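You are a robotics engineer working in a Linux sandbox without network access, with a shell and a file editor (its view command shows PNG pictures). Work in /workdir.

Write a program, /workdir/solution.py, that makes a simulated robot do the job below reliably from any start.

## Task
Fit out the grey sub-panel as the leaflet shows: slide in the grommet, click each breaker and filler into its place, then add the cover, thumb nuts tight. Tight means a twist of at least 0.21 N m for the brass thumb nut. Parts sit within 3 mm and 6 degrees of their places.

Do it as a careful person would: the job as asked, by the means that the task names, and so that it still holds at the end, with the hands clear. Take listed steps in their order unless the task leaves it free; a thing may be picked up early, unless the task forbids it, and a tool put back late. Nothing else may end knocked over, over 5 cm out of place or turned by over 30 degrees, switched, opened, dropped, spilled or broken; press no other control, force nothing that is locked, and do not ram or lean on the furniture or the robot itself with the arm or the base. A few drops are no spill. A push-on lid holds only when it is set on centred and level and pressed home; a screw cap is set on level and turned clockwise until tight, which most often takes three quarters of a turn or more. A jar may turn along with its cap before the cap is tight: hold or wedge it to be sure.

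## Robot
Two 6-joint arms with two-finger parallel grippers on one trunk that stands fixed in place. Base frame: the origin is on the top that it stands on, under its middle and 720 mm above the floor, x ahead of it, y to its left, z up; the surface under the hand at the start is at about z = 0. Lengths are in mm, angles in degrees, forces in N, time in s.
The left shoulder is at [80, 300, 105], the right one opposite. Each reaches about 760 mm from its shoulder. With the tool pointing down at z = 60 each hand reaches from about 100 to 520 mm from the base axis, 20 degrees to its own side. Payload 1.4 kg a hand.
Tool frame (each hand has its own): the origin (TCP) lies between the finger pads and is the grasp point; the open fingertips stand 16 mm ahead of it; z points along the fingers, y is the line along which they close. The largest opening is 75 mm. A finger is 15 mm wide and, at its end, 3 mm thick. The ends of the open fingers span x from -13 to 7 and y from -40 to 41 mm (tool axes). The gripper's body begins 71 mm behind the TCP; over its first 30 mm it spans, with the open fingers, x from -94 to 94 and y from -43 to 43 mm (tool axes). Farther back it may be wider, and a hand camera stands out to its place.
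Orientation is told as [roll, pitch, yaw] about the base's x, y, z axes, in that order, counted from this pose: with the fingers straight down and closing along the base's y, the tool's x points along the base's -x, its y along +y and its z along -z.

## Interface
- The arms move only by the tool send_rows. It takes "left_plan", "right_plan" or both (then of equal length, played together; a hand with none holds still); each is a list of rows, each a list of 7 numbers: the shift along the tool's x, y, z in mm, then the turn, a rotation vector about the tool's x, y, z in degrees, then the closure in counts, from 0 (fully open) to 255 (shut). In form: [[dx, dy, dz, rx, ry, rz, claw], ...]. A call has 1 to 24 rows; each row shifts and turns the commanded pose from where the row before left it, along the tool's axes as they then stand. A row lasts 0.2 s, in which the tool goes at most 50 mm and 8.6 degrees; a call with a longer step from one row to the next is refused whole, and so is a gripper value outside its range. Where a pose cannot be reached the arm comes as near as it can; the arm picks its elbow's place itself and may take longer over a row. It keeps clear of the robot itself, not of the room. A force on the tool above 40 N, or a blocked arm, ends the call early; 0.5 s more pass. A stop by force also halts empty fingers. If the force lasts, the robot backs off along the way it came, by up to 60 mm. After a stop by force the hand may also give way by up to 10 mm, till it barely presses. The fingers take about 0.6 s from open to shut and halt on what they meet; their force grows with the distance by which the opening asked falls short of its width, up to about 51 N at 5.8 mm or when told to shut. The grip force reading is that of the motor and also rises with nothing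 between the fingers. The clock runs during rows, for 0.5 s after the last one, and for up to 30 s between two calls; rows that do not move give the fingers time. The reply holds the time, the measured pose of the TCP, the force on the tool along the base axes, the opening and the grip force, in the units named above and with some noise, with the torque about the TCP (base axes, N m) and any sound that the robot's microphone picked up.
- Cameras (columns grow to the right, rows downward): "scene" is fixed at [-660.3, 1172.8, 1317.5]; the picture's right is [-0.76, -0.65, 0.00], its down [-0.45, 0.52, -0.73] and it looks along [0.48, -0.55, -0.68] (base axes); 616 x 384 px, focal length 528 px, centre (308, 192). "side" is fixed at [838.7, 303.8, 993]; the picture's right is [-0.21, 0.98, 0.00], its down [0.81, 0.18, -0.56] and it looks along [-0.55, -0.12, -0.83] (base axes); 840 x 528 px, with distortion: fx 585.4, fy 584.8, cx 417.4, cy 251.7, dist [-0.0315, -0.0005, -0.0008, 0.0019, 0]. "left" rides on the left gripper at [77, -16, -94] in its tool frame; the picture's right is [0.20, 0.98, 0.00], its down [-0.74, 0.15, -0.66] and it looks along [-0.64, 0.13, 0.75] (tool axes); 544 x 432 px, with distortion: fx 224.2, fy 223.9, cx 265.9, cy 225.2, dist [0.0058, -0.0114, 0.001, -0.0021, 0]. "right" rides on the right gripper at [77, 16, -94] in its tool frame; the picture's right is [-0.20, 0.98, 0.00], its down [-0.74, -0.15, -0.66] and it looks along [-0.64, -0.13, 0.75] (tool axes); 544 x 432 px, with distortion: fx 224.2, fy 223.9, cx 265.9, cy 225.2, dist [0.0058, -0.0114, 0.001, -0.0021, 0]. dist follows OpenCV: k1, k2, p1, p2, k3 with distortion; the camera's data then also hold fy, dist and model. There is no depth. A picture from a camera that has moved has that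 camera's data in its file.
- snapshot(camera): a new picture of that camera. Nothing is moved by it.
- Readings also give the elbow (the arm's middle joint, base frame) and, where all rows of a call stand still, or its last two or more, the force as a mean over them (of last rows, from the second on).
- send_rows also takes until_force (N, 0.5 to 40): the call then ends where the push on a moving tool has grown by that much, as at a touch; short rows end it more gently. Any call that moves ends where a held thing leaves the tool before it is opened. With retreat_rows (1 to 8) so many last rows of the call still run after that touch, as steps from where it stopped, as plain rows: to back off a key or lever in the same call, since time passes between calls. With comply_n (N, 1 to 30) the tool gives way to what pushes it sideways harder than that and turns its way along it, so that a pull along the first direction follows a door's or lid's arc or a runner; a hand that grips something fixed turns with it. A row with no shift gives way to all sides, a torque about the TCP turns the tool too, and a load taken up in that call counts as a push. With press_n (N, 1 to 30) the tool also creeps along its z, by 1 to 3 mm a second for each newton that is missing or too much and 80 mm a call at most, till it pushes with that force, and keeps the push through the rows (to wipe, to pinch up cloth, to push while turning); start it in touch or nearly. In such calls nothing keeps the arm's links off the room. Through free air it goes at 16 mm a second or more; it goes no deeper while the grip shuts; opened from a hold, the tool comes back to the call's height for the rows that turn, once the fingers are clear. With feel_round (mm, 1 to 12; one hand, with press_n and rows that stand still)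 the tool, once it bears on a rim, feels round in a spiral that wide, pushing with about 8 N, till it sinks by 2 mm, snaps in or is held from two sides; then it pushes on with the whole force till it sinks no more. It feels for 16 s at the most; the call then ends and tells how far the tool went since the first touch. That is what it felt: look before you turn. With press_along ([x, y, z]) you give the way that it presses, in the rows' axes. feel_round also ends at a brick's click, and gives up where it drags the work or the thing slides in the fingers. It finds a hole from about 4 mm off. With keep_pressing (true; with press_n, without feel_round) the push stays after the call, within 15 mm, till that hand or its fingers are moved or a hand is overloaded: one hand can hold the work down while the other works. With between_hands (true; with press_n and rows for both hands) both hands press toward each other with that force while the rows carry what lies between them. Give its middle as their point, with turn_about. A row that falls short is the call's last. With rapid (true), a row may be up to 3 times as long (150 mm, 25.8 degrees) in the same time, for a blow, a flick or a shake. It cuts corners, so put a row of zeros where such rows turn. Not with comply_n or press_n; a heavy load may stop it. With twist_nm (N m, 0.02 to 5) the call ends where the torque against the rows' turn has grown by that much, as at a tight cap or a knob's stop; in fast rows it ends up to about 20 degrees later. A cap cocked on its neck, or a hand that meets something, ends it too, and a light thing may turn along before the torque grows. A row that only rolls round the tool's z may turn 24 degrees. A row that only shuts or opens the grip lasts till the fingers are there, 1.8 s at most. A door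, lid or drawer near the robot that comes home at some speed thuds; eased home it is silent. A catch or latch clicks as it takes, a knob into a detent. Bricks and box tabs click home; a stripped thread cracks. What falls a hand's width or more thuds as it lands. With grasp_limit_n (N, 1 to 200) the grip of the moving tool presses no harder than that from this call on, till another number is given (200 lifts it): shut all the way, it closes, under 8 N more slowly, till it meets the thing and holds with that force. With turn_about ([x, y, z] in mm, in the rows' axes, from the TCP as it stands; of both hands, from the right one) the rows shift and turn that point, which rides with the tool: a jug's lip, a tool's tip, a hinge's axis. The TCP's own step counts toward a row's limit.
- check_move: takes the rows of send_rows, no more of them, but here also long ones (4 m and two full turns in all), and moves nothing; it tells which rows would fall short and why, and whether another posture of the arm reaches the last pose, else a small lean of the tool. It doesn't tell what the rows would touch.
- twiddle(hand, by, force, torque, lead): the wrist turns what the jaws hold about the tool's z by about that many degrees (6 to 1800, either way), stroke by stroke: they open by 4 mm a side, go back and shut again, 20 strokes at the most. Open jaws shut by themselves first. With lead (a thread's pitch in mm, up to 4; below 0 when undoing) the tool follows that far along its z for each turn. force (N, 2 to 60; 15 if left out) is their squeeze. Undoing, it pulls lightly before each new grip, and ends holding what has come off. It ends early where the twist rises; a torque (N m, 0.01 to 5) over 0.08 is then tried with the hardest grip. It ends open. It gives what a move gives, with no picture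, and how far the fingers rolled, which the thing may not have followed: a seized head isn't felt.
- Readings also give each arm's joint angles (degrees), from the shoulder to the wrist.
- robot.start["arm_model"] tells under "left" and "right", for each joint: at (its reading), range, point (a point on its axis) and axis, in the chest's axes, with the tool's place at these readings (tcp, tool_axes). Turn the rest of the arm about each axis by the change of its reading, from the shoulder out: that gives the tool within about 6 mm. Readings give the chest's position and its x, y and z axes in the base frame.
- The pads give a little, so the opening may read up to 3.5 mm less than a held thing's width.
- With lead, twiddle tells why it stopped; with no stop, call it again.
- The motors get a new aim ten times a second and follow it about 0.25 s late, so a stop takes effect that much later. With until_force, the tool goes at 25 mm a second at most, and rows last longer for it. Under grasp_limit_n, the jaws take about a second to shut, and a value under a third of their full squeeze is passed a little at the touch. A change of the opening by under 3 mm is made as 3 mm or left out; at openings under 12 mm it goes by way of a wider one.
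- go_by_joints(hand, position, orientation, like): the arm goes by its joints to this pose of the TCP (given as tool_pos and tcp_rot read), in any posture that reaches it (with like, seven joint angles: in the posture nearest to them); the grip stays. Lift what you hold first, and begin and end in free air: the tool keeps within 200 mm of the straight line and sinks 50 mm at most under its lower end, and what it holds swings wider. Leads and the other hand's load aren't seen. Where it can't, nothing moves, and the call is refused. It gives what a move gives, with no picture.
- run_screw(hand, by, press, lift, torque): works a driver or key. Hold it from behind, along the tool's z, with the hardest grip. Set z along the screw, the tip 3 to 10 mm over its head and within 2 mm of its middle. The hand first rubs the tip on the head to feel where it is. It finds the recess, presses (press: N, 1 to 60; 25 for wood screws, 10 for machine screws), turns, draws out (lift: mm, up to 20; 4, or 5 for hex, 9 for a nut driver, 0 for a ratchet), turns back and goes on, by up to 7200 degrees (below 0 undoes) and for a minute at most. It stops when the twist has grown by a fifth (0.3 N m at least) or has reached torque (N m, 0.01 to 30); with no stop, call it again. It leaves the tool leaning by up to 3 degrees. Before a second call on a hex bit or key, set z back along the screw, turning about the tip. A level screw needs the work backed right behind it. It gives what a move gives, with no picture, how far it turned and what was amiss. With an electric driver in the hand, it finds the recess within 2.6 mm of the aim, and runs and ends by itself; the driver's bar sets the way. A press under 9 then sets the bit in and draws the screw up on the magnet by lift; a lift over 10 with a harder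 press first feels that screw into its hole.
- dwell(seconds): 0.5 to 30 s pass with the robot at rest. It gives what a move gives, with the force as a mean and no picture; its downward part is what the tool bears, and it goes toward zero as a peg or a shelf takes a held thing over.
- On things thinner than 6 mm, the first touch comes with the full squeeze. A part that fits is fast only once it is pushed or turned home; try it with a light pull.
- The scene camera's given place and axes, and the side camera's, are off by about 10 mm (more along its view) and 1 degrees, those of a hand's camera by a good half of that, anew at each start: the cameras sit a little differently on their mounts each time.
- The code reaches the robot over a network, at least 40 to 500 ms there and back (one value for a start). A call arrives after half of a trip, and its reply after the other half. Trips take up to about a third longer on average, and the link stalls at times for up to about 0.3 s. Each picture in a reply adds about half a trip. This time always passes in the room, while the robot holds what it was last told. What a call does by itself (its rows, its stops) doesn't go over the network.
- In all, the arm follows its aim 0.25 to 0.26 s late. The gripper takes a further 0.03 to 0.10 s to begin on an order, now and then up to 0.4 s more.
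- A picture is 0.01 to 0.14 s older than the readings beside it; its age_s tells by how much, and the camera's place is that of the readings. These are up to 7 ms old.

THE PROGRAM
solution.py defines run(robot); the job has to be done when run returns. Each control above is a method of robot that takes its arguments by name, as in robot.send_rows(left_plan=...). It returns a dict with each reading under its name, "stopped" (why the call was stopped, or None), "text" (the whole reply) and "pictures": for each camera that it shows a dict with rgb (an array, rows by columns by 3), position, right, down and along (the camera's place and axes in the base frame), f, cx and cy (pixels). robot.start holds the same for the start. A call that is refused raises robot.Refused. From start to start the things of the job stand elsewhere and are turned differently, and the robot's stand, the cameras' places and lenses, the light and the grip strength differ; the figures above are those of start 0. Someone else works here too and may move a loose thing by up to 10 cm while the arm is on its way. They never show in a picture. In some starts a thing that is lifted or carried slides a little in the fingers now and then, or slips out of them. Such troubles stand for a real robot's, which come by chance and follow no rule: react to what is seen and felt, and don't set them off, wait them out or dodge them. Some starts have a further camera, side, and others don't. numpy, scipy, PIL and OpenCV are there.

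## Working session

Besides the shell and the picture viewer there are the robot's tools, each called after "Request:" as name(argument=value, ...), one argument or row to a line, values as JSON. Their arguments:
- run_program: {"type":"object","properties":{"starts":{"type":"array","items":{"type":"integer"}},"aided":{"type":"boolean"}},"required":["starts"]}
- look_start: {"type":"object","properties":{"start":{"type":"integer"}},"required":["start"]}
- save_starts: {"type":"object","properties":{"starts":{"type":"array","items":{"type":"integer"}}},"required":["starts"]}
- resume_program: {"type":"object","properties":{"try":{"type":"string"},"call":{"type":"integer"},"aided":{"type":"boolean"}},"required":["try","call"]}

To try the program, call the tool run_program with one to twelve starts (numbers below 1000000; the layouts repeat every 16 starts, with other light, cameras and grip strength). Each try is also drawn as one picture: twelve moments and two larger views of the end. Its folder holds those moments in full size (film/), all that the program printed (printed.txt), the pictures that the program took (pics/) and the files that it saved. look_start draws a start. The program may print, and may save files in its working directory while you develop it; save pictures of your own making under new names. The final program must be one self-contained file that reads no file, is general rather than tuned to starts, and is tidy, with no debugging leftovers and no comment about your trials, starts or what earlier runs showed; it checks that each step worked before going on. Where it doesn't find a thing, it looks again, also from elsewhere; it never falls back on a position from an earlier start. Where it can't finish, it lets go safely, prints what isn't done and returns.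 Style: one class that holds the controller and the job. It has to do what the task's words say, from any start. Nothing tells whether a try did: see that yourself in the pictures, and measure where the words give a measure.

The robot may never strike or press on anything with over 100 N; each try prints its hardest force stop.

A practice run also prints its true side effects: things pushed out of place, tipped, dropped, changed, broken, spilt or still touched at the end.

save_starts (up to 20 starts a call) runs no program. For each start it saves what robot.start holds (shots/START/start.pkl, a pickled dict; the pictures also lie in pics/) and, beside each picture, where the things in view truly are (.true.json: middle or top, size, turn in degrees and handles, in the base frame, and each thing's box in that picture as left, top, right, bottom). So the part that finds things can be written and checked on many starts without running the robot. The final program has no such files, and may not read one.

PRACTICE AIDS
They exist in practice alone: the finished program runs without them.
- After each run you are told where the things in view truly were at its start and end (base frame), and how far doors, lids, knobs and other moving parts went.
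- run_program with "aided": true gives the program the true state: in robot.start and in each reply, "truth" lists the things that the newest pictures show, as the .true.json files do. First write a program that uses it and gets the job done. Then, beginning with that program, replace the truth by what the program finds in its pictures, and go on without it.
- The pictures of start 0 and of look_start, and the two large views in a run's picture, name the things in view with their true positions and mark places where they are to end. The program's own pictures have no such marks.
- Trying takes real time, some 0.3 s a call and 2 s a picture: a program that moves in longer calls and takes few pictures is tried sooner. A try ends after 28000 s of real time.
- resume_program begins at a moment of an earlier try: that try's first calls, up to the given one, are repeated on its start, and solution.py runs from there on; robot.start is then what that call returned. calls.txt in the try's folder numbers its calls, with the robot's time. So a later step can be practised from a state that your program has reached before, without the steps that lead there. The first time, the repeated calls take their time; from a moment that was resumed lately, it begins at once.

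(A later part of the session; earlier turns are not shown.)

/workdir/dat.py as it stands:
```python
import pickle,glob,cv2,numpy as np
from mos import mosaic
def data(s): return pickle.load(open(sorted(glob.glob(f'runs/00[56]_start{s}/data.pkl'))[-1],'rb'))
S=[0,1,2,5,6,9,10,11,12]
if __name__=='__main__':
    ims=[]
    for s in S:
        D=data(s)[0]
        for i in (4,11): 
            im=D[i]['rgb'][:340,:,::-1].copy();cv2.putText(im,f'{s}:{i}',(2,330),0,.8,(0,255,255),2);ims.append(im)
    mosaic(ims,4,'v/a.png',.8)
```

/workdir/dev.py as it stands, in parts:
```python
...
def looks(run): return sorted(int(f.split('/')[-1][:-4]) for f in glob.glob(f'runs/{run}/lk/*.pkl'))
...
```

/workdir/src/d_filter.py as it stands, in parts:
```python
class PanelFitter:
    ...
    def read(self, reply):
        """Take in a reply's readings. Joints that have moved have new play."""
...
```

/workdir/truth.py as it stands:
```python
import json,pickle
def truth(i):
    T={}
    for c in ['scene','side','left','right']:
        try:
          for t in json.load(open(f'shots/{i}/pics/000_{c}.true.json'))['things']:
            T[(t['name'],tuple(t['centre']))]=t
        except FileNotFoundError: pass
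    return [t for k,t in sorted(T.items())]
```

```bash
cd /workdir; cat src/c_sight.py src/d_filter.py
```

```text
# Pictures are read as brightness, red against blue and green against both.
OPPONENTS = np.array([[1 / 3, 1 / 3, 1 / 3], [0.7, 0, -0.7], [-0.4, 0.8, -0.4]], np.float32)
TINTS = np.array([(tints[0], tints[-1]) for _, *tints in MATERIALS.values()]) @ OPPONENTS.T
CLOUD_ROWS = np.concatenate(list(CLOUDS.values()), dtype=np.float32)
CLOUD_MATERIALS = np.array([[name in material[0].split() for material in MATERIALS.values()]
                            for name, rows in CLOUDS.items() for _ in rows], np.float32)


def project(lens, points):
    """The pixels at which points, told in the camera's frame, show."""
    depth = np.maximum(points[..., Z], 1.0)
    x, y = np.clip(points[..., X] / depth, -4, 4), np.clip(points[..., Y] / depth, -4, 4)
    k1, k2, p1, p2, _ = lens["dist"]
    r2 = np.minimum(x * x + y * y, 3)
    gain = 1 + r2 * (k1 + r2 * k2)
    return np.stack([lens["f"] * (x * gain + 2 * p1 * x * y + p2 * (r2 + 2 * x * x)) + lens["cx"],
                     lens["fy"] * (y * gain + p1 * (r2 + 2 * y * y) + 2 * p2 * x * y) + lens["cy"]], -1)


def pixels_of(view, points):
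    return project(view.lens, carry(inverse(view.camera), points))


def rays_of(view, pixels):
    """The directions, in the base frame, in which the pixels look."""
    lens = view.lens
    rays = np.c_[(pixels - (lens["cx"], lens["cy"])) / lens["f"], np.ones(len(pixels))]
    rays[:, :2] += (pixels - project(lens, rays)) / lens["f"]
    return rays @ view.camera[:3, :3].T


def on_level(view, pixels, height):
    """Where the pixels' rays meet a level plane."""
    eye, rays = view.camera[:3, 3], rays_of(view, pixels)
    return eye + rays * (height - eye[Z]) / np.minimum(rays[:, Z:], -1e-3)


def sample(image, pixels):
    """The image's values at the pixels; zero outside it."""
    spots = pixels.reshape(-1, 2).astype(np.float32)
    padded = np.resize(spots, (len(spots) // 256 + 1, 256, 2)) if len(spots) else np.zeros((1, 1, 2), np.float32)
    values = cv2.remap(image, padded, None, cv2.INTER_LINEAR).reshape(-1, *image.shape[2:])
    return values[:len(spots)].reshape(pixels.shape[:-1] + image.shape[2:])


def finger_outline(side, width):
    """For each finger, the corners of its outline as the hand's camera sees it, in the tool's frame."""
    return [((np.array(corners) + (0, sign * width / 2, 0)) * (1, -side, 1))[::-side]
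            for sign, corners in FINGER_OUTLINES.items()]


def hand_mask(lens, side, width, mount):
    """One where the hand does not hide the room from its camera."""
    clear = np.zeros(lens["rgb"].shape[:2], np.uint8)
    clear[4:-4, 4:-4] = 1
    rail = np.transpose(grid((4, -90), (-62, 62), (-67, -85)))
    carriages = [np.transpose(grid((7, -30), sign * (width / 2 + np.array([-2, 26])), (-64, -75))) for sign in (-1, 1)]
    for corners in finger_outline(side, width) + carriages + [rail]:
        hull = cv2.convexHull(project(lens, carry(inverse(mount), corners)).round().astype(np.int32))
        cv2.fillConvexPoly(clear, hull, 0)
        cv2.polylines(clear, [hull], True, 0, 7)
    return clear.astype(np.float32)


def table_brightness(colour):
    brightness, redness, greenness = colour[::4, ::4].reshape(-1, 3).T
    wooden = (np.abs(redness / (brightness + 0.05) - 0.27) < 0.12) & (np.abs(greenness) < 0.02) & (brightness > 0.22)
    return np.median(np.r_[brightness[wooden], np.full(600, 0.44)])


def chart(view, pixels, things):
    """For those of the pixels that are clear of the hand: how like each material they are, and what the things put there."""
    pixels = pixels[sample(view.clear, pixels) > 0.99]
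    colour = sample(view.colour, pixels + 0.5)
    features = np.c_[np.log((colour[:, 0] + 0.03) / (view.brightness + 0.03)), colour[:, 1:] / (colour[:, :1] + 0.05)]
    odds = (1 + (((features[:, None] - CLOUD_ROWS[:, :3]) / CLOUD_ROWS[:, 3:]) ** 2).sum(-1) / 8) ** -5.5 / CLOUD_ROWS[:, 3:].prod(1)
    likeness = odds @ CLOUD_MATERIALS / odds.sum(1, keepdims=True)
    rays = rays_of(view, pixels)
    depth, material, level = cast(view.camera[:3, 3], rays, gather(things))
    return Record(pixels=pixels, rays=rays, colour=colour, likeness=likeness, depth=depth, material=material, level=level,
                  explained=likeness[np.arange(len(rays)), material])


def pixels_over(view, points, count):
    """About so many pixels, evenly over the patch of the picture that the points span."""
    outline = pixels_of(view, points).clip(0, view.clear.shape[::-1])
    return np.transpose(grid(*np.linspace(outline.min(0), outline.max(0), int(count**0.5)).T))


def local_tints(view, things):
    """The colour of each material, on tops and on sides, in the part of the picture that shows the first thing."""
    patch = chart(view, pixels_over(view, carry(things[0].pose, things[0].shape.corners), 600), things)
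    weights = np.eye(len(MATERIALS))[patch.material, :, None] * (patch.explained * [patch.level, 1 - patch.level]).T[:, None]
    return (np.einsum("nmk,nc->mkc", weights, patch.colour) + 4 * TINTS) / (weights.sum(0)[..., None] + 4)


def seen_edges(view, thing, pose, others):
    """The thing's edges that should show: rows of point, direction and the colour step across them."""
    eye = view.camera[:3, 3]
    edges = thing.shape.edges
    edges = edges[sample(view.clear, pixels_of(view, carry(pose, edges[:, :3]))) > 0.99]
    things = [Record(shape=thing.shape, pose=pose)] + others
    boxes, tints = gather(things), TINTS if thing.kind == "panel" else local_tints(view, things)
    rays = carry(pose, edges[:, :3]) - eye
    shows = (cast(eye, rays, boxes)[0] > 0.996) & (rays @ view.camera[:3, Z] > 20)
    edges, rays = edges[shows], rays[shows]
    across = np.cross(rays, edges[:, 3:] @ pose[:3, :3].T)
    step, usable = 0, norm(across) > 0.25 * norm(rays)
    across *= (norm(rays) / norm(across) / view.lens["f"])[:, None]
    for sign in (-1, 1):
        _, material, level = cast(eye, rays + sign * across, boxes)
        step = step + sign * (tints[material, 0] * level[:, None] + tints[material, 1] * (1 - level[:, None]))
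        usable &= material != NUMBER["other"]
    usable &= norm(step) > 0.07
    return np.c_[edges[usable], step[usable] / norm(step[usable])[:, None]]


def edge_pixels(view, edges, pose):
    """Where the edges show, and the picture's directions across them."""
    points = carry(pose, edges[:, :3])
    pixels = pixels_of(view, points)
    along = pixels_of(view, points + edges[:, 3:6] @ pose[:3, :3].T) - pixels
    return points, pixels, along[:, ::-1] * (-1, 1) / (norm(along)[:, None] + 1e-9)


def find_steps(view, pixels, normals, steps, reach):
    """How far off, across each edge, the picture has its colour step, and how strong that is."""
    offsets = np.arange(-reach - 1.5, reach + 1.6, 0.5)
    spots = pixels[:, None] + offsets[:, None] * normals[:, None]
    along = 1.2 * normals[:, None, ::-1] * (1, -1)
    profile = np.einsum("ntc,nc->nt", sum(sample(view.colour, spots + k * along) for k in (-1, 0, 1)), steps) / 3
    rise = (profile[:, 4:] + profile[:, 3:-1] - profile[:, 1:-3] - profile[:, :-4]) / 2
    before, here, after, offsets = rise[:, :-2], rise[:, 1:-1], rise[:, 2:], offsets[3:-3]
    merit = np.minimum(here, 0.12 + 0.2 * here) * np.exp(-0.5 * (offsets / (0.8 * reach)) ** 2)
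    merit = np.where((here >= before) & (here > after), merit, -1)
    best = np.arange(len(pixels)), merit.argmax(1)
    fine = 0.25 * (before - after)[best] / np.minimum((before - 2 * here + after)[best], -1e-6)
    return np.where(merit[best] > 0, [offsets[best[1]] + fine, here[best]], 0)


def align(view, edges, pose, expected, spread, reaches):
    """Move the pose till its edges lie on the picture's, given an expected pose and its covariance."""
    stiffness = np.linalg.inv(spread)
    for reach in reaches:
        points, pixels, normals = edge_pixels(view, edges, pose)
        offsets, strength = find_steps(view, pixels, normals, edges[:, 6:], reach)
        local = carry(inverse(view.camera), points)
        pull = np.c_[normals, -(normals * local[:, :2]).sum(1) / local[:, Z]] * view.lens["f"] / local[:, Z:]
        pull = pull @ view.camera[:3, :3].T
        slopes = np.c_[pull, np.radians(np.cross(points - pose[:3, 3], pull))]
        away, twist = twist_between(expected, pose), np.zeros(6)
        for tolerance in np.array([2, 2, 1, 1, 1]) * max(0.45, reach / 4):
            misfit = offsets - slopes @ twist
            weights = np.clip(strength / 0.08, 0, 1) ** 2 / (1 + (misfit / tolerance) ** 2) ** 2
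            information = slopes.T @ (slopes * weights[:, None])
            evidence = slopes.T @ (weights * offsets)
            twist = np.linalg.solve(information + stiffness, evidence - stiffness @ away)
        pose = nudge(pose, twist)
    agrees = (np.abs(misfit) < 0.8) & (strength > 0.025)
    bearings = np.radians(np.arange(0, 180, 15))
    holding = (slopes[:, :2] @ [np.cos(bearings), np.sin(bearings)] / norm(slopes[:, :2])[:, None].clip(1e-6)) ** 4
    firm = (agrees * np.clip(strength / 0.1, 0, 1)) @ holding
    return Record(pose=pose, information=information, evidence=evidence - information @ twist, edges=edges, agrees=agrees,
                  share=agrees.sum() / max(len(edges), 1), support=((firm + 1) / (holding.sum(0) + 2)).min(), hold=firm.min())


def rough_align(view, edges, pose, spread, blurs, random):
    """Seek the pose at which the edges best meet the blurred picture's, by rounds of random trials."""
    edges = edges[::len(edges) // 300 + 1]
    normals = edge_pixels(view, edges, pose)[2]
    wanted = (normals[:, :, None] * edges[:, None, 6:]).reshape(-1, 6)
    centre = np.zeros(6)
    for blur in blurs:
        smooth = cv2.GaussianBlur(view.colour, (0, 0), blur) * blur * 2.5
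        slopes = np.dstack(np.gradient(smooth, axis=(1, 0))) * view.clear[..., None]
        twists = random.multivariate_normal(centre, spread, 500)
        pixels = pixels_of(view, carry(nudge(pose, twists), edges[:, :3]))
        met = np.concatenate([sample(slopes[..., i:i + 3].copy(), pixels) for i in (0, 3)], -1)
        best = twists[np.argsort(-np.clip((met * wanted).sum(-1), -0.05, 0.12).sum(1))[:25]]
        centre, spread = best[:5].mean(0), np.cov(best.T) + 0.05 * spread
    return nudge(pose, centre)


def gains(view, patch, form, poses):
    """By how many pixels a charted patch is better explained with a shape at each of the poses, and how many it takes up."""
    count = len(patch.rays)
    eyes = np.repeat(inverse(poses)[:, :3] @ view.camera[:, 3], count, 0)
    depth, material, _ = cast(eyes, (patch.rays @ poses[:, :3, :3]).reshape(-1, 3), form)
    shows = (depth.reshape(-1, count) < patch.depth) & (patch.material != NUMBER["other"])
    return (shows * (patch.likeness[np.arange(count), material.reshape(-1, count)] - patch.explained)).sum(1), shows.sum(1)


def best_rest(view, patch, form, rest, spot, random):
    """The pose, resting thus near a spot, at which a shape best explains a charted patch; and its gain, if marked."""
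    scale = np.array([0.3 * form.radius, 0.3 * form.radius, 60])
    swing = 180 if form is not SHAPES["leaflet"] else 5
    trials = np.c_[spot + random.normal(size=(160, 2)) * scale[:2], random.uniform(-swing, swing, 160)]
    for shrink in (0.4, 0.22, 0.12, 0.06):
        poses = shift(*trials[:, :2].T) @ turn(Z, trials[:, 2]) @ rest
        scores, sizes = gains(view, patch, form, poses)
        best = np.argsort(-scores)[:int(20 * shrink) + 1]
        trials = np.r_[trials[best], random.choice(trials[best], 70) + random.normal(size=(70, 3)) * shrink * scale * (1, 1, swing / 180)]
    return poses[best[0]], scores[best[0]] * (scores[best[0]] > 0.42 * sizes[best[0]])


def standards(thing):
    """What a fit needs to be believed: the share of its edges that agree, in all and in its weakest direction, and the
    share of the thing that is in the picture; more is asked the first time. Last, a fit's own error in place and turn."""
    first, later, floor = {"panel": ((0.5, 0.2, 0.2), (0.5, 0.2, 0.2), (0.15, 0.04)),
                           "cover": ((0.65, 0.45, 0.45), (0.52, 0.38, 0.2), (0.8, 0.5)),
                           "leaflet": ((0.75, 0.5, 0.15), (0.65, 0.4, 0.15), (6, 2)),
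                           }.get(thing.kind, ((0.45, 0.21, 0.75), (0.45, 0.21, 0.55), (1.0, 1.0)))
    return Record(**dict(zip(("share", "support", "showing"), later if thing.sightings else first)), floor=floor)


# The robot's own mast and the feet of its arms.
FIXTURES = Record(kind="fixtures", pose=np.eye(4), shape=shape(
    [("other", about(50), about(50), (0, 90)), ("other", (-160, 30), about(30), (90, 900))]
    + [("other", (24, 100), about(102, side * SHOULDER_Y), (0, 8)) for side in (-1, 1)]
    + [box for side in (-1, 1) for radius, height in ((38, (8, 62)), (52, (62, 145)))
       for box in placed(shift(60, side * SHOULDER_Y), disc("other", radius, height, 6))]))
CLUTTER = Record(pose=np.eye(4), shape=shape([("other", about(2000), about(2000), (-100, 55))]))


class PanelFitter:
    """The controller and the job."""

    def __init__(self, robot):
        self.robot = robot
        self.random = np.random.default_rng(0)
        self.things = []
        self.entered = 0
        self.panel = None
        self.working = None
        self.done = 0
        self.clicked = False
        self.lost_at = None
        self.covariance = np.diag(np.r_[TRUNK_ERRORS, ARM_ERRORS, ARM_ERRORS] ** 2)
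        self.trunk_errors = np.zeros(3)
        self.arms = [Record(name=name, side=side, states=3 + np.arange(len(ARM_ERRORS)) + i * len(ARM_ERRORS),
                            errors=np.zeros(len(ARM_ERRORS)), joints=None, claw=0, load=None, spheres=arm_spheres(side),
                            lens=robot.start["pictures"][name], grey=np.zeros(3), finger_looks=0, panel_looks=0)
                     for i, (name, side) in enumerate((("right", -1), ("left", 1)))]
        self.read(robot.start)
        for arm in self.arms:
            arm.given_mount = inverse(chain(arm.side, arm.joints)[6]) @ camera_pose(arm.lens)

    # What is known of the arms and the things: one Kalman filter.

    def read(self, reply):
        """Take in a reply's readings. Joints that have moved have new play."""
        self.clicked |= "snap" in reply.get("text", "")
        for arm in self.arms:
            roll, pitch, yaw = reply[arm.name + "_tcp_rot"]
            tool = shift(*reply[arm.name + "_tool_pos"]) @ turn(Z, yaw) @ turn(Y, pitch) @ turn(X, roll) @ DOWN
            joints = solve_joints(arm.side, tool)
            if arm.joints is not None:
                kept, play = np.exp(-norm(joints - arm.joints) / 25 - np.abs(joints - arm.joints) / 10), arm.states[PLAY]
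                arm.errors[PLAY] *= kept
                self.covariance[play] *= kept[:, None]
                self.covariance[:, play] *= kept
                self.covariance[play, play] += ARM_ERRORS[PLAY] ** 2 * (1 - kept**2)
            arm.joints, arm.width = joints, reply[arm.name + "_grip_width"]
            if arm.load:
                arm.load.pose = self.tool(arm) @ arm.load.grip

    def trunk(self):
        height, roll, pitch = self.trunk_errors
        return shift(z=height) @ turn(X, roll) @ turn(Y, pitch)

    def links(self, arm, joints=None):
        """Where the arm's links and its tool truly are at these readings, by default the present ones."""
        joints = arm.joints if joints is None else joints
        bias = (error_terms(arm.side, joints) * arm.errors[JOINT_ERRORS].reshape(4, 6)).sum(-2)
        links = self.trunk() @ chain(arm.side, joints + bias)
        links[..., 6, :, :] = links[..., 6, :, :] @ shift(*arm.errors[HAND_ERROR])
        return links

    def joints_for(self, arm, tool):
        """The readings at which the tool truly has these poses."""
        true = solve_joints(arm.side, inverse(self.trunk()) @ tool @ shift(*-arm.errors[HAND_ERROR]))
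        return true - (error_terms(arm.side, true - arm.errors[:6]) * arm.errors[JOINT_ERRORS].reshape(4, 6)).sum(-2)

    def tool(self, arm):
        return self.links(arm)[6]

    @staticmethod
    def mount(arm):
        return nudge(arm.given_mount, arm.errors[MOUNT_ERROR])

    def add(self, arm, kind, pose, doubt):
        """Enter a thing that rests where the arm has seen or left it; its x, y and yaw join the filter."""
        taken = {thing.states[0] for thing in self.things}
        states = np.arange(3) + next(i for i in itertools.count(self.arms[-1].states[-1] + 1, 3) if i not in taken)
        self.entered += 1
        thing = Record(number=self.entered, kind=kind, shape=SHAPES[kind], pose=pose, states=states, sightings=0, misses=0,
                       seen_from=np.zeros(3), votes=np.zeros(len(MATERIALS)), failures=[])
        self.covariance = np.pad(self.covariance, (0, max(0, states[-1] + 1 - len(self.covariance))))
        self.covariance[states] = self.covariance[:, states] = 0
        self.covariance[states, states] = np.square(doubt)
        ties = np.eye(len(self.covariance))
        ties[states] = 2 * ties[states] - self.sensitivity(arm, thing, pose)[[0, 1, 5]]
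        self.covariance = ties @ self.covariance @ ties.T
        self.things.append(thing)
        return thing

    def forget(self, thing):
        self.things = [other for other in self.things if other is not thing]

    def sensitivity(self, arm, thing, pose):
        """How the thing's pose, as the arm's camera sees it, changes with each state."""
        links, slopes = self.links(arm), np.zeros((6, len(self.covariance)))
        axes = np.r_[links[range(6), :3, JOINT_AXES], links[6, :3, :3].T, np.eye(3)[:2]]
        pivots = np.r_[links[:6, :3, 3], np.tile((links[6] @ self.mount(arm))[:3, 3], (3, 1)), np.zeros((2, 3))]
        turns = -np.c_[np.radians(np.cross(axes, pose[:3, 3] - pivots)), axes].T
        shifts = np.r_[-links[6, :3, :3], np.zeros((3, 3))]
        slopes[:, arm.states[MOUNT_ERROR]] = np.c_[shifts, turns[:, 6:9]]
        if thing:
            slopes[:, arm.states[JOINT_ERRORS]] = np.tile(turns[:, :6], 4) * error_terms(arm.side, arm.joints).ravel()
            slopes[:, arm.states[HAND_ERROR]] = shifts
            slopes[Z, 0], slopes[:, 1:3] = -1, turns[:, 9:]
            slopes[[0, 1, 5], thing.states] = 1
        return slopes

    def absorb(self, view, thing, fit, floor):
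        """Correct the filter by the fit of a thing, or with none of the fingers; floor is a fit's own error."""
        arm, before = view.arm, view.camera
        softening = np.linalg.inv(np.eye(6) + fit.information @ np.diag(np.repeat(floor, 3) ** 2))
        information, evidence = softening @ fit.information, softening @ fit.evidence
        change = np.zeros(len(self.covariance))
        for _ in range(3):
            moved = view.camera @ inverse(before)
            axes, seen = np.kron(np.eye(2), moved[:3, :3]), moved @ fit.pose
            slopes = axes.T @ self.sensitivity(arm, thing, seen)
            miss = axes.T @ twist_between(thing.pose if thing else self.tool(arm), seen) + slopes @ change
            reach = self.covariance @ slopes.T
            gain = reach @ np.linalg.inv(np.eye(6) + information @ slopes @ reach)
            step = gain @ (information @ miss + evidence) - change
            change += step
            self.trunk_errors += step[:3]
            for other in self.arms:
                other.errors += step[other.states]
            for other in self.things:
                x, y, yaw = step[other.states]
                other.pose = nudge(other.pose, (x, y, 0, 0, 0, yaw))
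            view.camera = self.tool(arm) @ self.mount(arm)
        if arm.load:
            arm.load.pose = self.tool(arm) @ arm.load.grip
        self.covariance -= gain @ information @ reach.T
        self.covariance = (self.covariance + self.covariance.T) / 2

    # Looking.

    def view_of(self, arm, picture):
        """A hand camera's picture, white-balanced on the grey fingers, which also tell how it is mounted."""
        rgb = picture["rgb"].astype(np.float32) / 255
        mask = hand_mask(picture, arm.side, arm.width, self.mount(arm))
        arm.grey += np.median(rgb[cv2.erode(1 - mask, np.ones((31, 31))) > 0], 0) + 0.01
        rgb *= arm.grey.mean() / arm.grey
        view = Record(arm=arm, lens=picture, rgb=rgb, colour=rgb @ OPPONENTS.T, clear=np.ones_like(mask),
                      camera=self.tool(arm) @ self.mount(arm))
        view.brightness = table_brightness(view.colour)
        if arm.finger_looks < 4 and arm.width > OPEN_WIDTH - 1:
            self.fit_fingers(view)
        view.clear = hand_mask(picture, arm.side, arm.width, self.mount(arm))
        return view

    def fit_fingers(self, view):
        arm, rows = view.arm, []
        for corners in finger_outline(arm.side, arm.width):
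            for start, end in zip(corners, corners[1:]):
                count = max(2, int(norm(end - start) / 2.5))
                rows += [(*(start + (end - start) * (i + 0.5) / count), *(start - end) / norm(end - start), 0.6, 0.8, 0)
                         for i in range(count)]
        edges, tool = np.array(rows), self.tool(arm)
        slopes = self.sensitivity(arm, None, tool)
        spread = slopes @ self.covariance @ slopes.T
        start = tool if arm.finger_looks else rough_align(view, edges, tool, 2 * spread, (5, 3, 2), self.random)
        fit = align(view, edges, start, tool, spread, (4, 3, 2, 2))
        if fit.share > 0.55:
            self.absorb(view, None, fit, (0.3, 0.1))
            arm.finger_looks += 1
        return fit
```

```bash
cd /workdir; cat src/e_look.py
```

```text
    def body(self, arm, margin=0):
        """An arm's links and hand as boxes, for the other arm to avoid and for pictures to leave out."""
        links = self.links(arm)
        boxes = [("other", about(42), about(42), (0, 300), links[1]), ("other", (0, 290), about(42), (10, 105), links[2]),
                 ("other", about(48), about(48), (-120, 0), links[3]),
                 ("other", (-94, 107), about(60), (-166, -70), links[6]), ("other", (-65, 7), about(60), (-70, 16), links[6])]
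        form = shape(boxes)
        form.half += margin
        return Record(kind="arm", shape=form, pose=np.eye(4))

    def surroundings(self):
        """The walls, and what lies beyond this work place."""
        middle = self.panel.pose[Y, 3] if self.panel else -280
        wall, end = middle + WALL_BESIDE_PANEL, middle - WALL_BESIDE_PANEL - 30
        boxes = [("other", (720, 900), about(2000), (0, 900)), ("other", (-200, 900), (wall, wall + 200), (0, 900)),
                 ("other", (-2000, -70), about(2000), (-1, 0)), ("other", about(2000), (end - 2000, end), (-1, 0))]
        return [FIXTURES] + [Record(shape=shape([box]), pose=np.eye(4)) for box in boxes]

    def scenery(self, view, skip=None):
        """All that may show in a picture."""
        things = [thing for thing in self.things + [view.arm.load] if thing and thing is not skip]
        return things + [self.body(arm) for arm in self.arms if arm is not view.arm]

    def neighbours(self, view, thing, pose):
        """What may show in front of a thing or behind it."""
        eye = view.camera[:3, 3]
        line = carry(pose, thing.shape.middle[None])[0] - eye
        others = [FIXTURES]
        for other in self.scenery(view, thing):
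            offset = carry(other.pose, other.shape.middle[None])[0] - eye
            aside = norm(np.cross(offset, line)) / norm(line)
            if aside < other.shape.radius + 1.5 * thing.shape.radius * max(1, norm(offset) / norm(line)):
                others.append(other)
        return others

    def fit(self, view, thing, start, expected, spread, reach=7):
        """Fit a thing's edges to a picture."""
        fit, others = Record(pose=start), self.neighbours(view, thing, start)
        for reaches in ((reach, 0.6 * reach + 1, 3), (3, 2, 2)):
            edges = seen_edges(view, thing, fit.pose, others)
            if len(edges) < 12:
                return None
            fit = align(view, edges, fit.pose, expected, spread, reaches)
        away = twist_between(expected, fit.pose)
        fit.surprise = away @ np.linalg.solve(spread, away)
        return fit

    def colours_of(self, view, thing, pose):
        """The share of the thing that has the right colours at this pose, and how like each material its cap is."""
        patch = chart(view, pixels_over(view, carry(pose, thing.shape.corners), 700), self.neighbours(view, thing, pose))
        depth, material, _ = cast(view.camera[:3, 3], patch.rays, gather([Record(shape=thing.shape, pose=pose)]))
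        shows = depth < patch.depth
        cap = shows & (material == NUMBER.get(thing.kind))
        match = (patch.likeness[shows, material[shows]].sum() + 1) / (shows.sum() + 2)
        return match, patch.likeness[cap].sum(0) / (cap.sum() + 30)

    def spread_of(self, view, thing):
        slopes = self.sensitivity(view.arm, thing, thing.pose)
        return slopes @ self.covariance @ slopes.T + np.diag(np.repeat(np.maximum(standards(thing).floor, (1, 0.4)) / 2, 3) ** 2)

    def track(self, view, thing):
        """Measure a known thing anew. True: it is there. False: it should show but doesn't. None: can't tell."""
        middle = carry(thing.pose, thing.shape.middle[None])
        distance = norm(middle[0] - view.camera[:3, 3])
        showing = sample(view.clear, pixels_of(view, carry(thing.pose, thing.shape.footprint))).mean()
        needs = standards(thing)
        if showing < needs.showing or distance > SIGHT + thing.shape.radius:
            return None
        spread = self.spread_of(view, thing)
        doubt = np.sqrt(np.trace(spread[:3, :3])) + np.radians(np.sqrt(np.trace(spread[3:, 3:]))) * thing.shape.radius / 2
        doubt *= view.lens["f"] / distance
        for rough in (False, True) if doubt < 5 or not thing.sightings else (True, True):
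            start = thing.pose
            if rough:
                edges = seen_edges(view, thing, start, [])
                if len(edges) < 20:
                    return None
                start = rough_align(view, edges, start, 4 * spread, (5, 3.5, 2.5, 2), self.random)
            fit = self.fit(view, thing, start, thing.pose, spread)
            if not fit or len(fit.edges) < (100 if thing is self.panel else 30):
                return None
            match, cap = self.colours_of(view, thing, fit.pose)
            coloured = match > (0.35 if thing.sightings > 1 and fit.share > 0.62 else 0.55)
            if fit.share > needs.share and fit.support > needs.support and coloured and fit.surprise < 30:
                self.absorb(view, thing, fit, needs.floor)
                self.count_sighting(view, thing, fit, cap)
                return True
        return False

    @staticmethod
    def count_sighting(view, thing, fit, cap):
        """A sighting counts if it is from a new place and fixes the thing both ways. All of them decide a cap's colour."""
        thing.misses = 0
        if fit.hold > (1 if thing.shape.radius < 100 else 3) and norm(view.camera[:3, 3] - thing.seen_from) > 40:
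            thing.sightings, thing.seen_from = thing.sightings + 1, view.camera[:3, 3]
        thing.votes += cap
        if thing.kind in POLES:
            alike = [colour for colour in POLES if POLES[colour] == POLES[thing.kind]]
            thing.kind = max(alike, key=lambda colour: thing.votes[NUMBER[colour]] + 0.1 * (colour == thing.kind))
            thing.shape = SHAPES[thing.kind]

    def missing(self):
        """The kinds of which fewer are known for sure than there have to be."""
        known = [thing.kind for thing in self.things if thing.sightings > 1 and not thing.misses]
        known += [arm.load.kind for arm in self.arms if arm.load] + INVENTORY[:self.done]
        return [kind for kind in TUMBLES if known.count(kind) < INVENTORY.count(kind)]

    def guesses(self, view, seed, scenery):
        """What could rest where a pixel looks, and how much of the picture each guess explains."""
        for kind, tumbles in TUMBLES.items():
            form = SHAPES[kind]
            spot = on_level(view, seed[None], min(form.middle[Z], 25))[0]
            reach = min(1.6 * form.radius + 10, form.radius + 50) * view.lens["f"] / norm(spot - view.camera[:3, 3])
            window = np.clip([seed - reach, seed + reach], 0, view.clear.shape[::-1])
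            patch = chart(view, np.transpose(grid(*np.linspace(*window, 22).T)), scenery)
            telling = patch.likeness[:, NUMBER.get(kind, form.material[0])] - patch.explained
            if (telling > 0.5).sum() > (2 if form.radius < 100 else 25):
                for tumble, usual in tumbles:
                    pose, gain = best_rest(view, patch, form, resting(kind, tumble), spot[:2], self.random)
                    rays = rays_of(view, seed + 3.0 * np.array([(0, 0), (0, 1), (0, -1), (1, 0), (-1, 0)]))
                    if np.isfinite(cast(view.camera[:3, 3], rays, gather([Record(shape=form, pose=pose)]))[0]).any():
                        yield Record(gain=gain * np.ptp(window, axis=0).prod(), usual=usual, kind=kind, shape=form, pose=pose)

    def shortlist(self, view, guesses):
        """The two best guesses, by their colours, their edges and how usual they are."""
        most = max([guess.gain for guess in guesses], default=0)
        guesses = [guess for guess in guesses if guess.gain > 0.8 * most]
        for guess in guesses:
            fit = len(guesses) > 1 and self.fit(view, guess, guess.pose, guess.pose, np.diag(np.square([4, 4, 1, 1, 1, 7])))
            guess.merit = guess.gain / most + (fit.share if fit else 0) + 0.15 * guess.usual
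        return sorted(guesses, key=lambda guess: -guess.merit)[:2]

    def discover(self, view):
        """Enter what the picture shows and the map lacks, from the thickest unexplained patch on."""
        height, width = view.clear.shape
        pixels = np.transpose(grid(np.arange(0, width, 4.0), np.arange(0, height, 4.0)))
        untried, changed = np.ones((height // 4, width // 4), np.uint8), True
        for _ in range(12):
            if changed:
                scenery = [thing for thing in self.scenery(view) if not getattr(thing, "misses", 0)] + self.surroundings()
                whole = chart(view, pixels, scenery)
                distance = norm(on_level(view, whole.pixels, 15) - view.camera[:3, 3])
                cells = tuple((whole.pixels // 4).astype(int).T[::-1])
                odd = np.zeros_like(untried)
                odd[cells] = (whole.explained < 0.35) & (distance < SIGHT + 40)
            thickness = (cv2.distanceTransform(odd, cv2.DIST_L2, 3) * untried)[cells] - 0.5
            thickness *= np.where(thickness > 1, 4 * distance / view.lens["f"], 0)
            if thickness.max() < 5 or not self.missing():
                return
            seed = whole.pixels[thickness.argmax()]
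            radius = (1.5 * thickness.max() + 12) * view.lens["f"] / distance[thickness.argmax()] / 4
            cv2.circle(untried, tuple(map(int, seed // 4)), int(radius), 0, -1)
            guesses = self.shortlist(view, list(self.guesses(view, seed, scenery)))
            changed = any(self.admit(view, guess.kind, guess.pose) for guess in guesses)

    def admit(self, view, kind, pose):
        """Try a guess; if it holds, it takes the place of what it contradicts."""
        if kind not in self.missing():
            return False
        doubted = [thing for thing in self.things if thing.misses]
        self.things = [thing for thing in self.things if not thing.misses]
        slack = 3 + SHAPES[kind].radius / 20
        thing = self.add(view.arm, kind, pose, (slack, slack, 7 if SHAPES[kind].radius < 100 else 3))
        found = self.track(view, thing) and thing.sightings > 0
        self.things += doubted
        for other in [other for other in self.things if found and other is not thing]:
            if room_around(carry(thing.pose, thing.shape.footprint), 0, [other]).min() < -5:
                if other is not self.panel and (other.misses or other.sightings < 2):
                    self.forget(other)
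                else:
                    found = False
        if found:
            alike = [other for other in self.things if other.kind == kind]
            if len(alike) > INVENTORY[self.done:].count(kind):
                self.forget(max(alike, key=lambda other: (other.misses, -other.sightings)))
        else:
            self.forget(thing)
        return found

    def bar_guesses(self, view):
        """Poses of the panel, from patches that could be its copper bus bar."""
        redness = np.minimum(view.colour[..., 1], view.colour[..., 1] - 2 * view.colour[..., 2])
        warm = (redness > 0.045) & (view.colour[..., 0] > 0.3) & (view.clear > 0)
        _, labels, stats, _ = cv2.connectedComponentsWithStats(cv2.erode(warm.astype(np.uint8), np.ones((3, 3))))
        for label in np.flatnonzero((stats[:, 4] > 120) & (stats[:, 4] < 9000)):
            spots = on_level(view, np.argwhere(labels == label)[:, ::-1], 16)[:, :2]
            centre, sides, angle = cv2.minAreaRect(spots.astype(np.float32))
            if 8 < min(sides) < 26 and 60 < max(sides) < 210:
                yaw = (angle + 90 * (sides[0] > sides[1]) + 90) % 180 - 90
                for slide in {0, *np.round(np.array([-1, 1]) * max(0, 78 - max(sides) / 2) / 15) * 15}:
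                    yield shift(*centre) @ turn(Z, yaw) @ shift(y=slide)

    def seek_panel(self, view):
        """Find the panel without trusting the arm's readings."""
        for guess in self.bar_guesses(view):
            panel = self.panel or self.add(view.arm, "panel", guess, (60, 60, 20))
            ray = (guess[:3, 3] - view.camera[:3, 3]) / norm(guess[:3, 3] - view.camera[:3, 3])
            loose = np.diag(np.square([3.0, 3, 3, 4, 4, 3]))
            loose[:3, :3] += 20**2 * np.outer(ray, ray) + 10**2 * np.outer(guess[:3, Y], guess[:3, Y])
            edges = seen_edges(view, panel, guess, [])
            if len(edges) > 300:
                start = rough_align(view, edges, guess, loose, (7, 5, 3.5, 2.5, 2), self.random)
                fit = self.fit(view, panel, start, panel.pose, self.spread_of(view, panel))
                if fit and fit.share > 0.53 and fit.agrees.sum() > 230 and fit.surprise < 30:
                    self.absorb(view, panel, fit, standards(panel).floor)
                    self.panel = panel
                    return True
            if not self.panel:
                self.forget(panel)
        return False
```

```bash
cd /workdir; cat src/f_move.py src/g_plan.py
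```

```text
    # Moving.

    def obstacles(self, arm, skip=None):
        """All that the arm has to avoid. The leaflet is taken to be everywhere until it is found."""
        others = [thing for thing in self.things if thing is not skip] + self.surroundings()[:3]
        if not any(thing.kind == "leaflet" and thing.sightings > 1 for thing in self.things):
            others.append(Record(shape=shape([("other", (0, 90), about(2000), (0, 320))]), pose=shift(500) @ turn(Y, 29)))
        return others + [self.body(other, 15) for other in self.arms if arm and other is not arm]

    def clearance(self, arm, joints, width, obstacles, load=None, floor=0):
        """How far the arm keeps from everything at each of these readings; load is points in the tool's frame."""
        links, spheres = self.links(arm, joints), arm.spheres
        points = np.concatenate([carry(links[:, link], spheres[spheres[:, 0] == link, 1:4]) for link in (1, 2, 3, 6)], 1)
        points += (spheres[:, 5] * np.reshape(width, (-1, 1)) / 2)[..., None] * links[:, 6, None, :3, Y]
        beside_upper_arm = carry(inverse(links[:, 1]), points[:, spheres[:, 0] == 6])
        beside_upper_arm[..., Z] -= np.clip(beside_upper_arm[..., Z], 0, 264)
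        own = (norm(beside_upper_arm) - 42 - spheres[spheres[:, 0] == 6, 4]).min(1)
        radii = spheres[:, 4]
        if load is not None:
            points = np.concatenate([points, carry(links[:, 6], load)], 1)
            radii = np.pad(radii, (0, load.shape[-2]))
        return np.minimum(own, np.minimum(points[..., Z] - radii - floor, room_around(points, radii, obstacles)).min(1))

    def slack(self, arm, joints):
        """How many degrees the nearest joint is from its limit, as read or truly; -1 out of reach."""
        margins = np.minimum(joints - JOINT_LOW + np.minimum(arm.errors[:6], 0), JOINT_HIGH - joints - np.maximum(arm.errors[:6], 0))
        return np.nan_to_num(margins.min(-1), nan=-1)

    def allowed(self, arm, tool):
        """Whether the robot lets the tool go to a pose; it keeps a margin of its own from its feet."""
        joints = self.joints_for(arm, tool)
        if self.clearance(arm, joints[None], OPEN_WIDTH, [FIXTURES], floor=-np.inf)[0] > 25:
            return True
        row = twist_between(np.eye(4), inverse(chain(arm.side, arm.joints)[6]) @ chain(arm.side, joints)[6])
        return "no clear posture" not in self.robot.check_move(**{arm.name + "_plan": [[*map(float, row), arm.claw]]})["text"]

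    def eased(self, arm, tools):
        """Readings for these tool poses, leant outward as little as brings them within reach, and that lean."""
        outward = tools[..., :2, 3] - (60, arm.side * SHOULDER_Y)
        bearing = shift(*np.moveaxis(tools[..., :3, 3], -1, 0)) @ turn(Z, np.degrees(np.arctan2(outward[..., Y], outward[..., X])))
        joints, leans = np.full(tools.shape[:-2] + (6,), np.nan), np.zeros(tools.shape[:-2])
        for lean in (24, 16, 10, 6, 3, 0):
            trial = self.joints_for(arm, bearing @ turn(Y, -lean) @ inverse(bearing) @ tools)
            good = self.slack(arm, trial) > 0.5
            joints[good], leans[good] = trial[good], lean
        return joints, leans

    def send(self, arm, rows, **options):
        """Send rows of shift and turn, with the arm's present claw; the last reply."""
        for first in range(0, len(rows), 24):
            plan = [[*map(float, row), arm.claw] for row in rows[first:first + 24]]
            reply = self.robot.send_rows(**{arm.name + "_plan": plan}, **options)
            self.read(reply)
            self.check_load(arm)
            if reply["stopped"]:
                break
        return reply

    def follow(self, arm, way, pace, **options):
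        """Go through these readings, from the present ones, at a share of the top speed."""
        tools = [chain(arm.side, arm.joints)[6:]]
        for start, end in zip([arm.joints] + way, way):
            coarse = chain(arm.side, np.linspace(start, end, 9))[:, 6]
            steps = twist_between(coarse[:-1], coarse[1:])
            count = int(8 * max(norm(steps[:, :3]).max() / 46, norm(steps[:, 3:]).max() / 8) / pace) + 1
            tools.append(chain(arm.side, np.linspace(start, end, count + 1)[1:])[:, 6])
        tools = np.concatenate(tools)
        rows = twist_between(np.eye(4), inverse(tools[:-1]) @ tools[1:])
        return self.send(arm, np.r_[rows, np.zeros((1, 6))], **options)

    def route(self, arm, goal, width, blind):
        """Readings by way of which the arm gets clear to the goal; blind, it keeps above whatever may lie on the table."""
        obstacles, span = self.obstacles(arm) + [CLUTTER] * blind, goal - arm.joints
        load = carry(arm.load.grip, arm.load.shape.hull) if arm.load else None
        ends = self.clearance(arm, np.array([arm.joints, goal]), width, obstacles, load)
        for scale in (0, 4, 8, 12, 16, 22, 30, 30, 40, 40, 50, 50):
            detours = self.random.normal(size=(12 if scale else 1, 2, 6)) * 0.4 + self.random.normal(size=(12 if scale else 1, 1, 6))
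            detours = scale * (detours * (0.4, 0.7, 0.7, 0.6, 0.5, 0.5) - (0, 0.7, 0.4, 0, 0, 0))
            vias = np.clip(arm.joints + np.outer((0.1, 0.9), span) + detours, JOINT_LOW + 5, JOINT_HIGH - 5) if scale else [[]]
            for via in vias:
                way = [arm.joints, *via, goal]
                path = np.concatenate([np.linspace(a, b, int(np.abs(b - a).max() / 2.5) + 3) for a, b in zip(way, way[1:])])
                gone = np.r_[0, np.cumsum(norm(np.diff(chain(arm.side, path)[:, 6, :3, 3], axis=0)))]
                wanted = np.minimum(ends[0] - 1.5 + 0.15 * gone, ends[1] - 1.5 + 0.15 * (gone[-1] - gone)).clip(None, self.berth(arm))
                if all((self.clearance(arm, path[part], width, obstacles, load) > wanted[part]).all()
                       for part in (slice(2, None, 5), slice(None))):
                    return way[1:]
        raise RuntimeError(f"no clear way for the {arm.name} arm")

    @staticmethod
    def berth(arm):
        """The distance to keep from things on the way."""
        return 16 if arm.panel_looks > 3 else 35

    def travel(self, arm, goal, width=None, blind=False):
        """Go through free air to these readings; empty fingers go to the width on the way."""
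        if width is not None:
            arm.claw = claw_for(width)
        for pace in (0.9, 0.5, 0.3):
            reply = self.follow(arm, self.route(arm, goal, max(arm.width, width or 0), blind), pace)
            if not reply["stopped"] and np.abs(arm.joints - goal).max() < 8:
                return
        raise RuntimeError(f"the {arm.name} arm is held up")

    def glide(self, arm, tool, pace=0.3, **options):
        """Go straight to a true pose of the tool, leaning only where it is out of reach."""
        start = self.tool(arm)
        twist = twist_between(start, tool)
        shares = np.linspace(0, 1, int(norm(twist[:3]) / 20) + 2)[1:]
        way = self.eased(arm, nudge(start, np.outer(shares, twist)))[0]
        if np.isnan(way).any():
            raise RuntimeError(f"the {arm.name} arm cannot reach")
        return self.follow(arm, list(way), pace, **options)

    def settle(self, arm, tool, tolerance, tries=4):
        """Correct what the soft joints leave of a short move; how far off the tool stays."""
        for tries_left in range(tries, -1, -1):
            miss = twist_between(self.tool(arm), tool)
            if norm(miss[:3]) + 0.5 * norm(miss[3:]) < tolerance or not tries_left:
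                return norm(miss[:3])
            reply = self.glide(arm, tool)
            if reply["stopped"] or norm(reply[arm.name + "_contact_force"]) > 18:
                raise RuntimeError(f"the {arm.name} hand has met something")

    def rest(self, arm, count=2, **options):
        """Rows that stand still."""
        return self.send(arm, np.zeros((count, 6)), **options)

    def set_fingers(self, arm, width, **options):
        arm.claw = claw_for(width)
        return self.rest(arm, 3, **options)

    def park(self, arm):
        """Fold the arm away to its own side."""
        postures = np.array([(arm.side * swing, -20, 18, -12, 0, 0) for swing in (95, 75, 55, 35, 15, 0, -20)], float)
        room = self.clearance(arm, postures, OPEN_WIDTH, self.obstacles(arm))
        posture = postures[room.clip(None, 24).round().argmax()]
        if np.abs(posture - arm.joints).max() > 4:
            self.travel(arm, posture, OPEN_WIDTH, blind=True)

    def engage(self, arm):
        """Make room for the arm that is to work."""
        self.working = arm
        for other in self.arms:
            if other is not arm:
                self.park(other)

    # Planning which hand takes a thing how, and where it is set down on the way.

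    def station_costs(self, arm, thing, pose, holds, lift, level):
        """The cost of taking or leaving the thing at a pose by each of the grasps; inf where that can't be done.

        The thing comes or goes by a lift, of which the first part is level."""
        grips = np.array([hold.tool for hold in holds])
        tools, openings = pose @ grips, np.array([hold.opening for hold in holds])
        obstacles = self.obstacles(None, thing)
        exact = self.joints_for(arm, np.stack([tools, shift(z=level) @ tools]))
        eased, leans = self.eased(arm, np.stack([tools @ shift(z=-BACK_OFF), shift(z=lift) @ tools]))
        slack = self.slack(arm, exact).min(0)
        good = (slack > 1) & np.isfinite(eased).all((0, 2)) & (leans[0] <= 16)
        costs = np.full(len(holds), np.inf)
        if good.any():
            touch, backed, lifted, openings = exact[0, good], eased[0, good], eased[1, good], openings[good]
            widths = np.array([hold.width for hold in holds])[good]
            empty = self.clearance(arm, np.r_[touch, (touch + backed) / 2, backed], np.tile(openings, 3), obstacles)
            shut = self.clearance(arm, np.r_[touch, lifted], np.tile(widths, 2), obstacles)
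            room = np.r_[empty, shut].reshape(5, -1).min(0)
            tips = carry(tools[good], np.array([(-7, 0, 16), (6, 0, 16)]))[..., Z].min(1)
            crowding = np.where(room > tips - 1.5, 0.3, 1) * 8 / room.clip(0.1)
            load = carry(self.links(arm, lifted)[:, 6] @ inverse(grips[good]), thing.shape.hull)
            before = room_around(carry(pose, thing.shape.hull), 0, obstacles).min()
            free = room_around(load, 0, obstacles).min(1) > (2 if level else min(2, before - 2))
            costs[good] = np.where((room > 1.5) & free, crowding + 3 / slack[good] + leans[:, good].sum(0) / 15, np.inf)
        return costs

    def spots(self, thing, count):
        """Random poses in which the thing could rest on the open table."""
        tumbles = [UPRIGHT] + [ON_SIDE] * int(thing.kind in POLES or thing.kind == "nut" and thing.pose[Z, Z] < -0.5)
        rests = np.array([resting(thing.kind, tumble) for tumble in tumbles])[self.random.integers(len(tumbles), size=4 * count)]
        x, y, yaw = self.random.uniform((110, -450, 0), (480, 500, 360), (4 * count, 3)).T
        poses = shift(x, y + self.panel.pose[Y, 3]) @ turn(Z, yaw) @ rests
        outline = carry(poses, thing.shape.footprint)
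        outline[..., Z] = 2
        clear = room_around(outline, 0, self.obstacles(None, thing)).min(1) > 24
        return poses[clear & (room_around(outline, 15, [self.panel]).min(1) > 30)][:count]

    def plan(self, thing, place, spare=False):
        """The first move of the cheapest chain that brings the thing to its place, or with none out of the way."""
        holds = GRASPS[thing.kind] + SPARE_GRASPS[thing.kind] * spare
        poses = np.concatenate([[thing.pose, *self.goals(place)] if place else [thing.pose], self.spots(thing, 700)])
        middles, numbers = carry(poses, thing.shape.middle[None])[:, 0], np.arange(len(poses))
        is_goal = np.isin(numbers, (1, 2)) if place else norm(middles - middles[0]) > 150
        is_place = is_goal & bool(place)
        grips = np.array([hold.tool for hold in holds])
        costs = np.full((len(poses), len(self.arms), len(holds)), np.inf)
        possible = (poses[:, None, Z, :3] * grips[:, :3, Z]).sum(-1) < -0.65
        possible[is_place] &= [hold.fits for hold in holds]
        reach = np.where(is_place & (thing.kind == "nut"), 450, 670)
        for a, arm in enumerate(self.arms):
            p, h = np.nonzero(possible & (norm(middles[:, :2] - (60, arm.side * SHOULDER_Y)) < reach)[:, None])
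            slack = self.slack(arm, self.joints_for(arm, poses[p] @ grips[h]))
            costs[p, a, h] = np.where(slack > 1, 1 + 3 / slack.clip(1), np.inf)
        extra = np.zeros_like(costs) + [hold.cost for hold in holds]
        extra[is_place] += [hold.tilt / 5 for hold in holds]
        extra[1:] += (norm(middles[1:] - middles[0]) + norm(middles[1:] - middles[1]) * bool(place))[:, None, None] / 400
        for a, h in thing.failures:
            extra[0, a, h:h + 1] += 4
        checked = np.zeros(len(poses), bool)
        for _ in range(120):
            total, steps = cheapest_chain((costs + extra).reshape(len(poses), -1), is_goal)
            if not np.isfinite(total):
                break
            unchecked = [p for p in [0] + [p for _, p in steps[::-1]] if not checked[p]]
            if not unchecked:
                (a, h), p = divmod(steps[0][0], len(holds)), steps[0][1]
                barred = [end for end in (0, p) if not self.allowed(self.arms[a], poses[end] @ grips[h])]
                if not barred:
                    return Record(thing=thing, arm=self.arms[a], hold=holds[h], choice=(a, h), pose=poses[p], last=is_place[p], cost=total)
                costs[barred, a, h] = np.inf
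                continue
            p = unchecked[0]
            checked[p] = True
            for a, arm in enumerate(self.arms):
                left = np.flatnonzero(np.isfinite(costs[p, a]))
                if len(left):
                    heights = (place.lift, place.level) if is_place[p] else (LIFT, 0)
                    costs[p, a, left] = self.station_costs(arm, thing, poses[p], [holds[h] for h in left], *heights)
        return None

    def plan_set_down(self, arm):
        """A spot at which the load can be left as it lies in the fingers."""
        thing = arm.load
        hold = Record(tool=inverse(thing.grip), width=thing.width, opening=min(thing.width + 16, OPEN_WIDTH))
        poses = self.spots(thing, 1500)
        tools = poses @ hold.tool
        good = (tools[:, Z, Z] < -0.5) & (self.slack(arm, self.joints_for(arm, tools)) > 4)
        ways = norm(tools[:, :3, 3] - self.tool(arm)[:3, 3]) + 300 * (1 - poses[:, Z, Z])
        for pose in poses[good][ways[good].argsort()[:80]]:
            if np.isfinite(self.station_costs(arm, thing, shift(z=3) @ pose, [hold], LIFT, 0)[0]):
                return Record(arm=arm, hold=hold, pose=pose)
        raise RuntimeError(f"there is no spot to leave the {thing.kind}")

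    def pushing_hand(self, arm, thing, way, length):
        """The clearest start and end of the shut hand for pushing a thing along a level way, and how clear they are."""
        obstacles, middle = self.obstacles(None, thing), carry(thing.pose, thing.shape.middle[None])[0]
        back = middle - way * (200 - cast(middle - 200 * way, way[None], gather([thing]))[0][0])
        low, high = np.array([(-45, -45, -180, 7, 7), (45, 45, 180, 22, max(middle[Z], 10))])
        trials, best = self.random.uniform(low, high, (900, 5)), Record(room=-np.inf)
        for shrink in (0.08, 0.04, 0.02):
            roll, pitch, yaw, gap, height = trials.T
            starts = (shift(*(back[:2] - np.outer(gap, way[:2])).T, height) @ turn(X, roll) @ turn(Y, pitch) @ turn(Z, yaw)
                      @ DOWN @ shift(z=-16))
            ends = shift(*np.outer(way, length + gap - 5)) @ starts
            stations = [starts @ shift(z=-BACK_OFF), starts, (starts + ends) / 2, ends, ends @ shift(z=-BACK_OFF)]
            joints = self.joints_for(arm, np.stack(stations))
            good = np.flatnonzero(self.slack(arm, joints).min(0) > 2)[:100]
            if not len(good):
                break
            rooms = np.r_[self.clearance(arm, joints[:, good].reshape(-1, 6), 0, obstacles),
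                          self.clearance(arm, joints[:2, good].reshape(-1, 6), 0, [thing])].reshape(7, -1).min(0)
            order = good[np.argsort(gap[good] / 10 + height[good] / 20 - rooms.clip(None, 6))[:6]]
            best = Record(room=rooms[good == order[0]][0], arm=arm, start=starts[order[0]], end=ends[order[0]])
            nearby = self.random.choice(trials[order], 50) + self.random.normal(size=(50, 5)) * shrink * (high - low)
            trials = np.r_[trials[order], nearby.clip(low, high)]
        return best

    def plan_shove(self, thing):
        """A push with the shut fingertips that brings a thing to where it is easier to take."""
        obstacles, pushes, shoves = self.obstacles(None, thing), [], []
        holds = [hold for hold in GRASPS[thing.kind] if (thing.pose @ hold.tool)[Z, Z] < -0.65]
        before = room_around(carry(thing.pose, thing.shape.hull), 0, obstacles).min()
        for heading, length in zip(*grid(np.arange(0, 360, 15), (45, 75, 110))):
            way = (self.panel.pose @ turn(Z, heading))[:3, X]
            poses = shift(*np.outer(way, np.linspace(10, length, 6))) @ thing.pose
            room = room_around(carry(poses, thing.shape.hull), 0, obstacles).min()
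            if room > min(2, before - 2) and poses[-1, X, 3] > 50:
                chances = sum(np.isfinite(self.station_costs(arm, thing, poses[-1], holds, LIFT, 0)).sum() for arm in self.arms)
                merit = np.log(chances + 0.1) + min(room, 10) / 5 - length / 60 + self.random.random()
                pushes += [(merit, way, length, poses[-1])] * int(chances > 0)
        for merit, way, length, pose in sorted(pushes, key=lambda push: -push[0])[:24]:
            shove = max((self.pushing_hand(arm, thing, way, length) for arm in self.arms), key=lambda hand: hand.room)
            shove.thing, shove.pose = thing, pose
            if shove.room > 4:
                return shove
            shoves += [shove] * int(shove.room > 0)
        return max(shoves, key=lambda shove: shove.room, default=None)
```

```bash
cd /workdir; for r in 0 2 4 7 9 11 12; do echo "== $r"; grep "heard" runs/025_start$r/log.txt | grep -v "heard: snap *$" | sed 's/ M\[[^]]*\]//' | cut -c1-150; done; cat > t45.py <<'E'
from dev import *
run='025_start12'
last=None
for n in looks(run):
    if n<1486: continue
    pre,name,pic,tr=pickle.loads(zlib.decompress(open(f'runs/{run}/lk/{n}.pkl','rb').read()))
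    s=[(np.round(t['centre']).tolist(),t['tilt']) for t in tr if 'blue' in t['name'] and t['centre'][0]<270 and t['centre'][1]>-200]
    if s and s!=last: print(n,s);last=s
print(tr[0])
E
python3 t45.py
```

```text
== 0
  #673 l 3 {'until_force': 8} t1204 F[0.0, 0.3, 3.2] w57.4 heard: snap stopped in row 3 (left hand): the force on the tool passed its limit at 41 N (t
== 2
== 4
  #797 r 24  t1498 F[0.9, 2.1, -1.5] w0.0 heard: pop stopped in row 12 (right hand): the held thing left the tool; the commanded pose is now the measu
== 7
== 9
== 11
  #480 r 24  t793 F[1.7, -1.1, 1.1] w0.0 heard: thud stopped in row 6 (right hand): the held thing left the tool; the commanded pose is now the measur
== 12
  #1551 l 22  t3223 F[0.9, 1.5, 1.2] w75.2 heard: pop
1486 [([250.0, -96.0, 45.0], 0)]
1550 [([250.0, -96.0, 45.0], 2)]
1553 [([238.0, -59.0, 35.0], 0)]
1656 [([221.0, -63.0, 35.0], 0)]
1668 [([237.0, -57.0, 35.0], 0)]
{'name': 'black cable grommet', 'centre': [188.0, -161.0, 39.0], 'size': [44.0, 14.0, 34.0], 'yaw': -90.0, 'tilt': 0, 'foot_top_z': [22.0, 56.0]}
```

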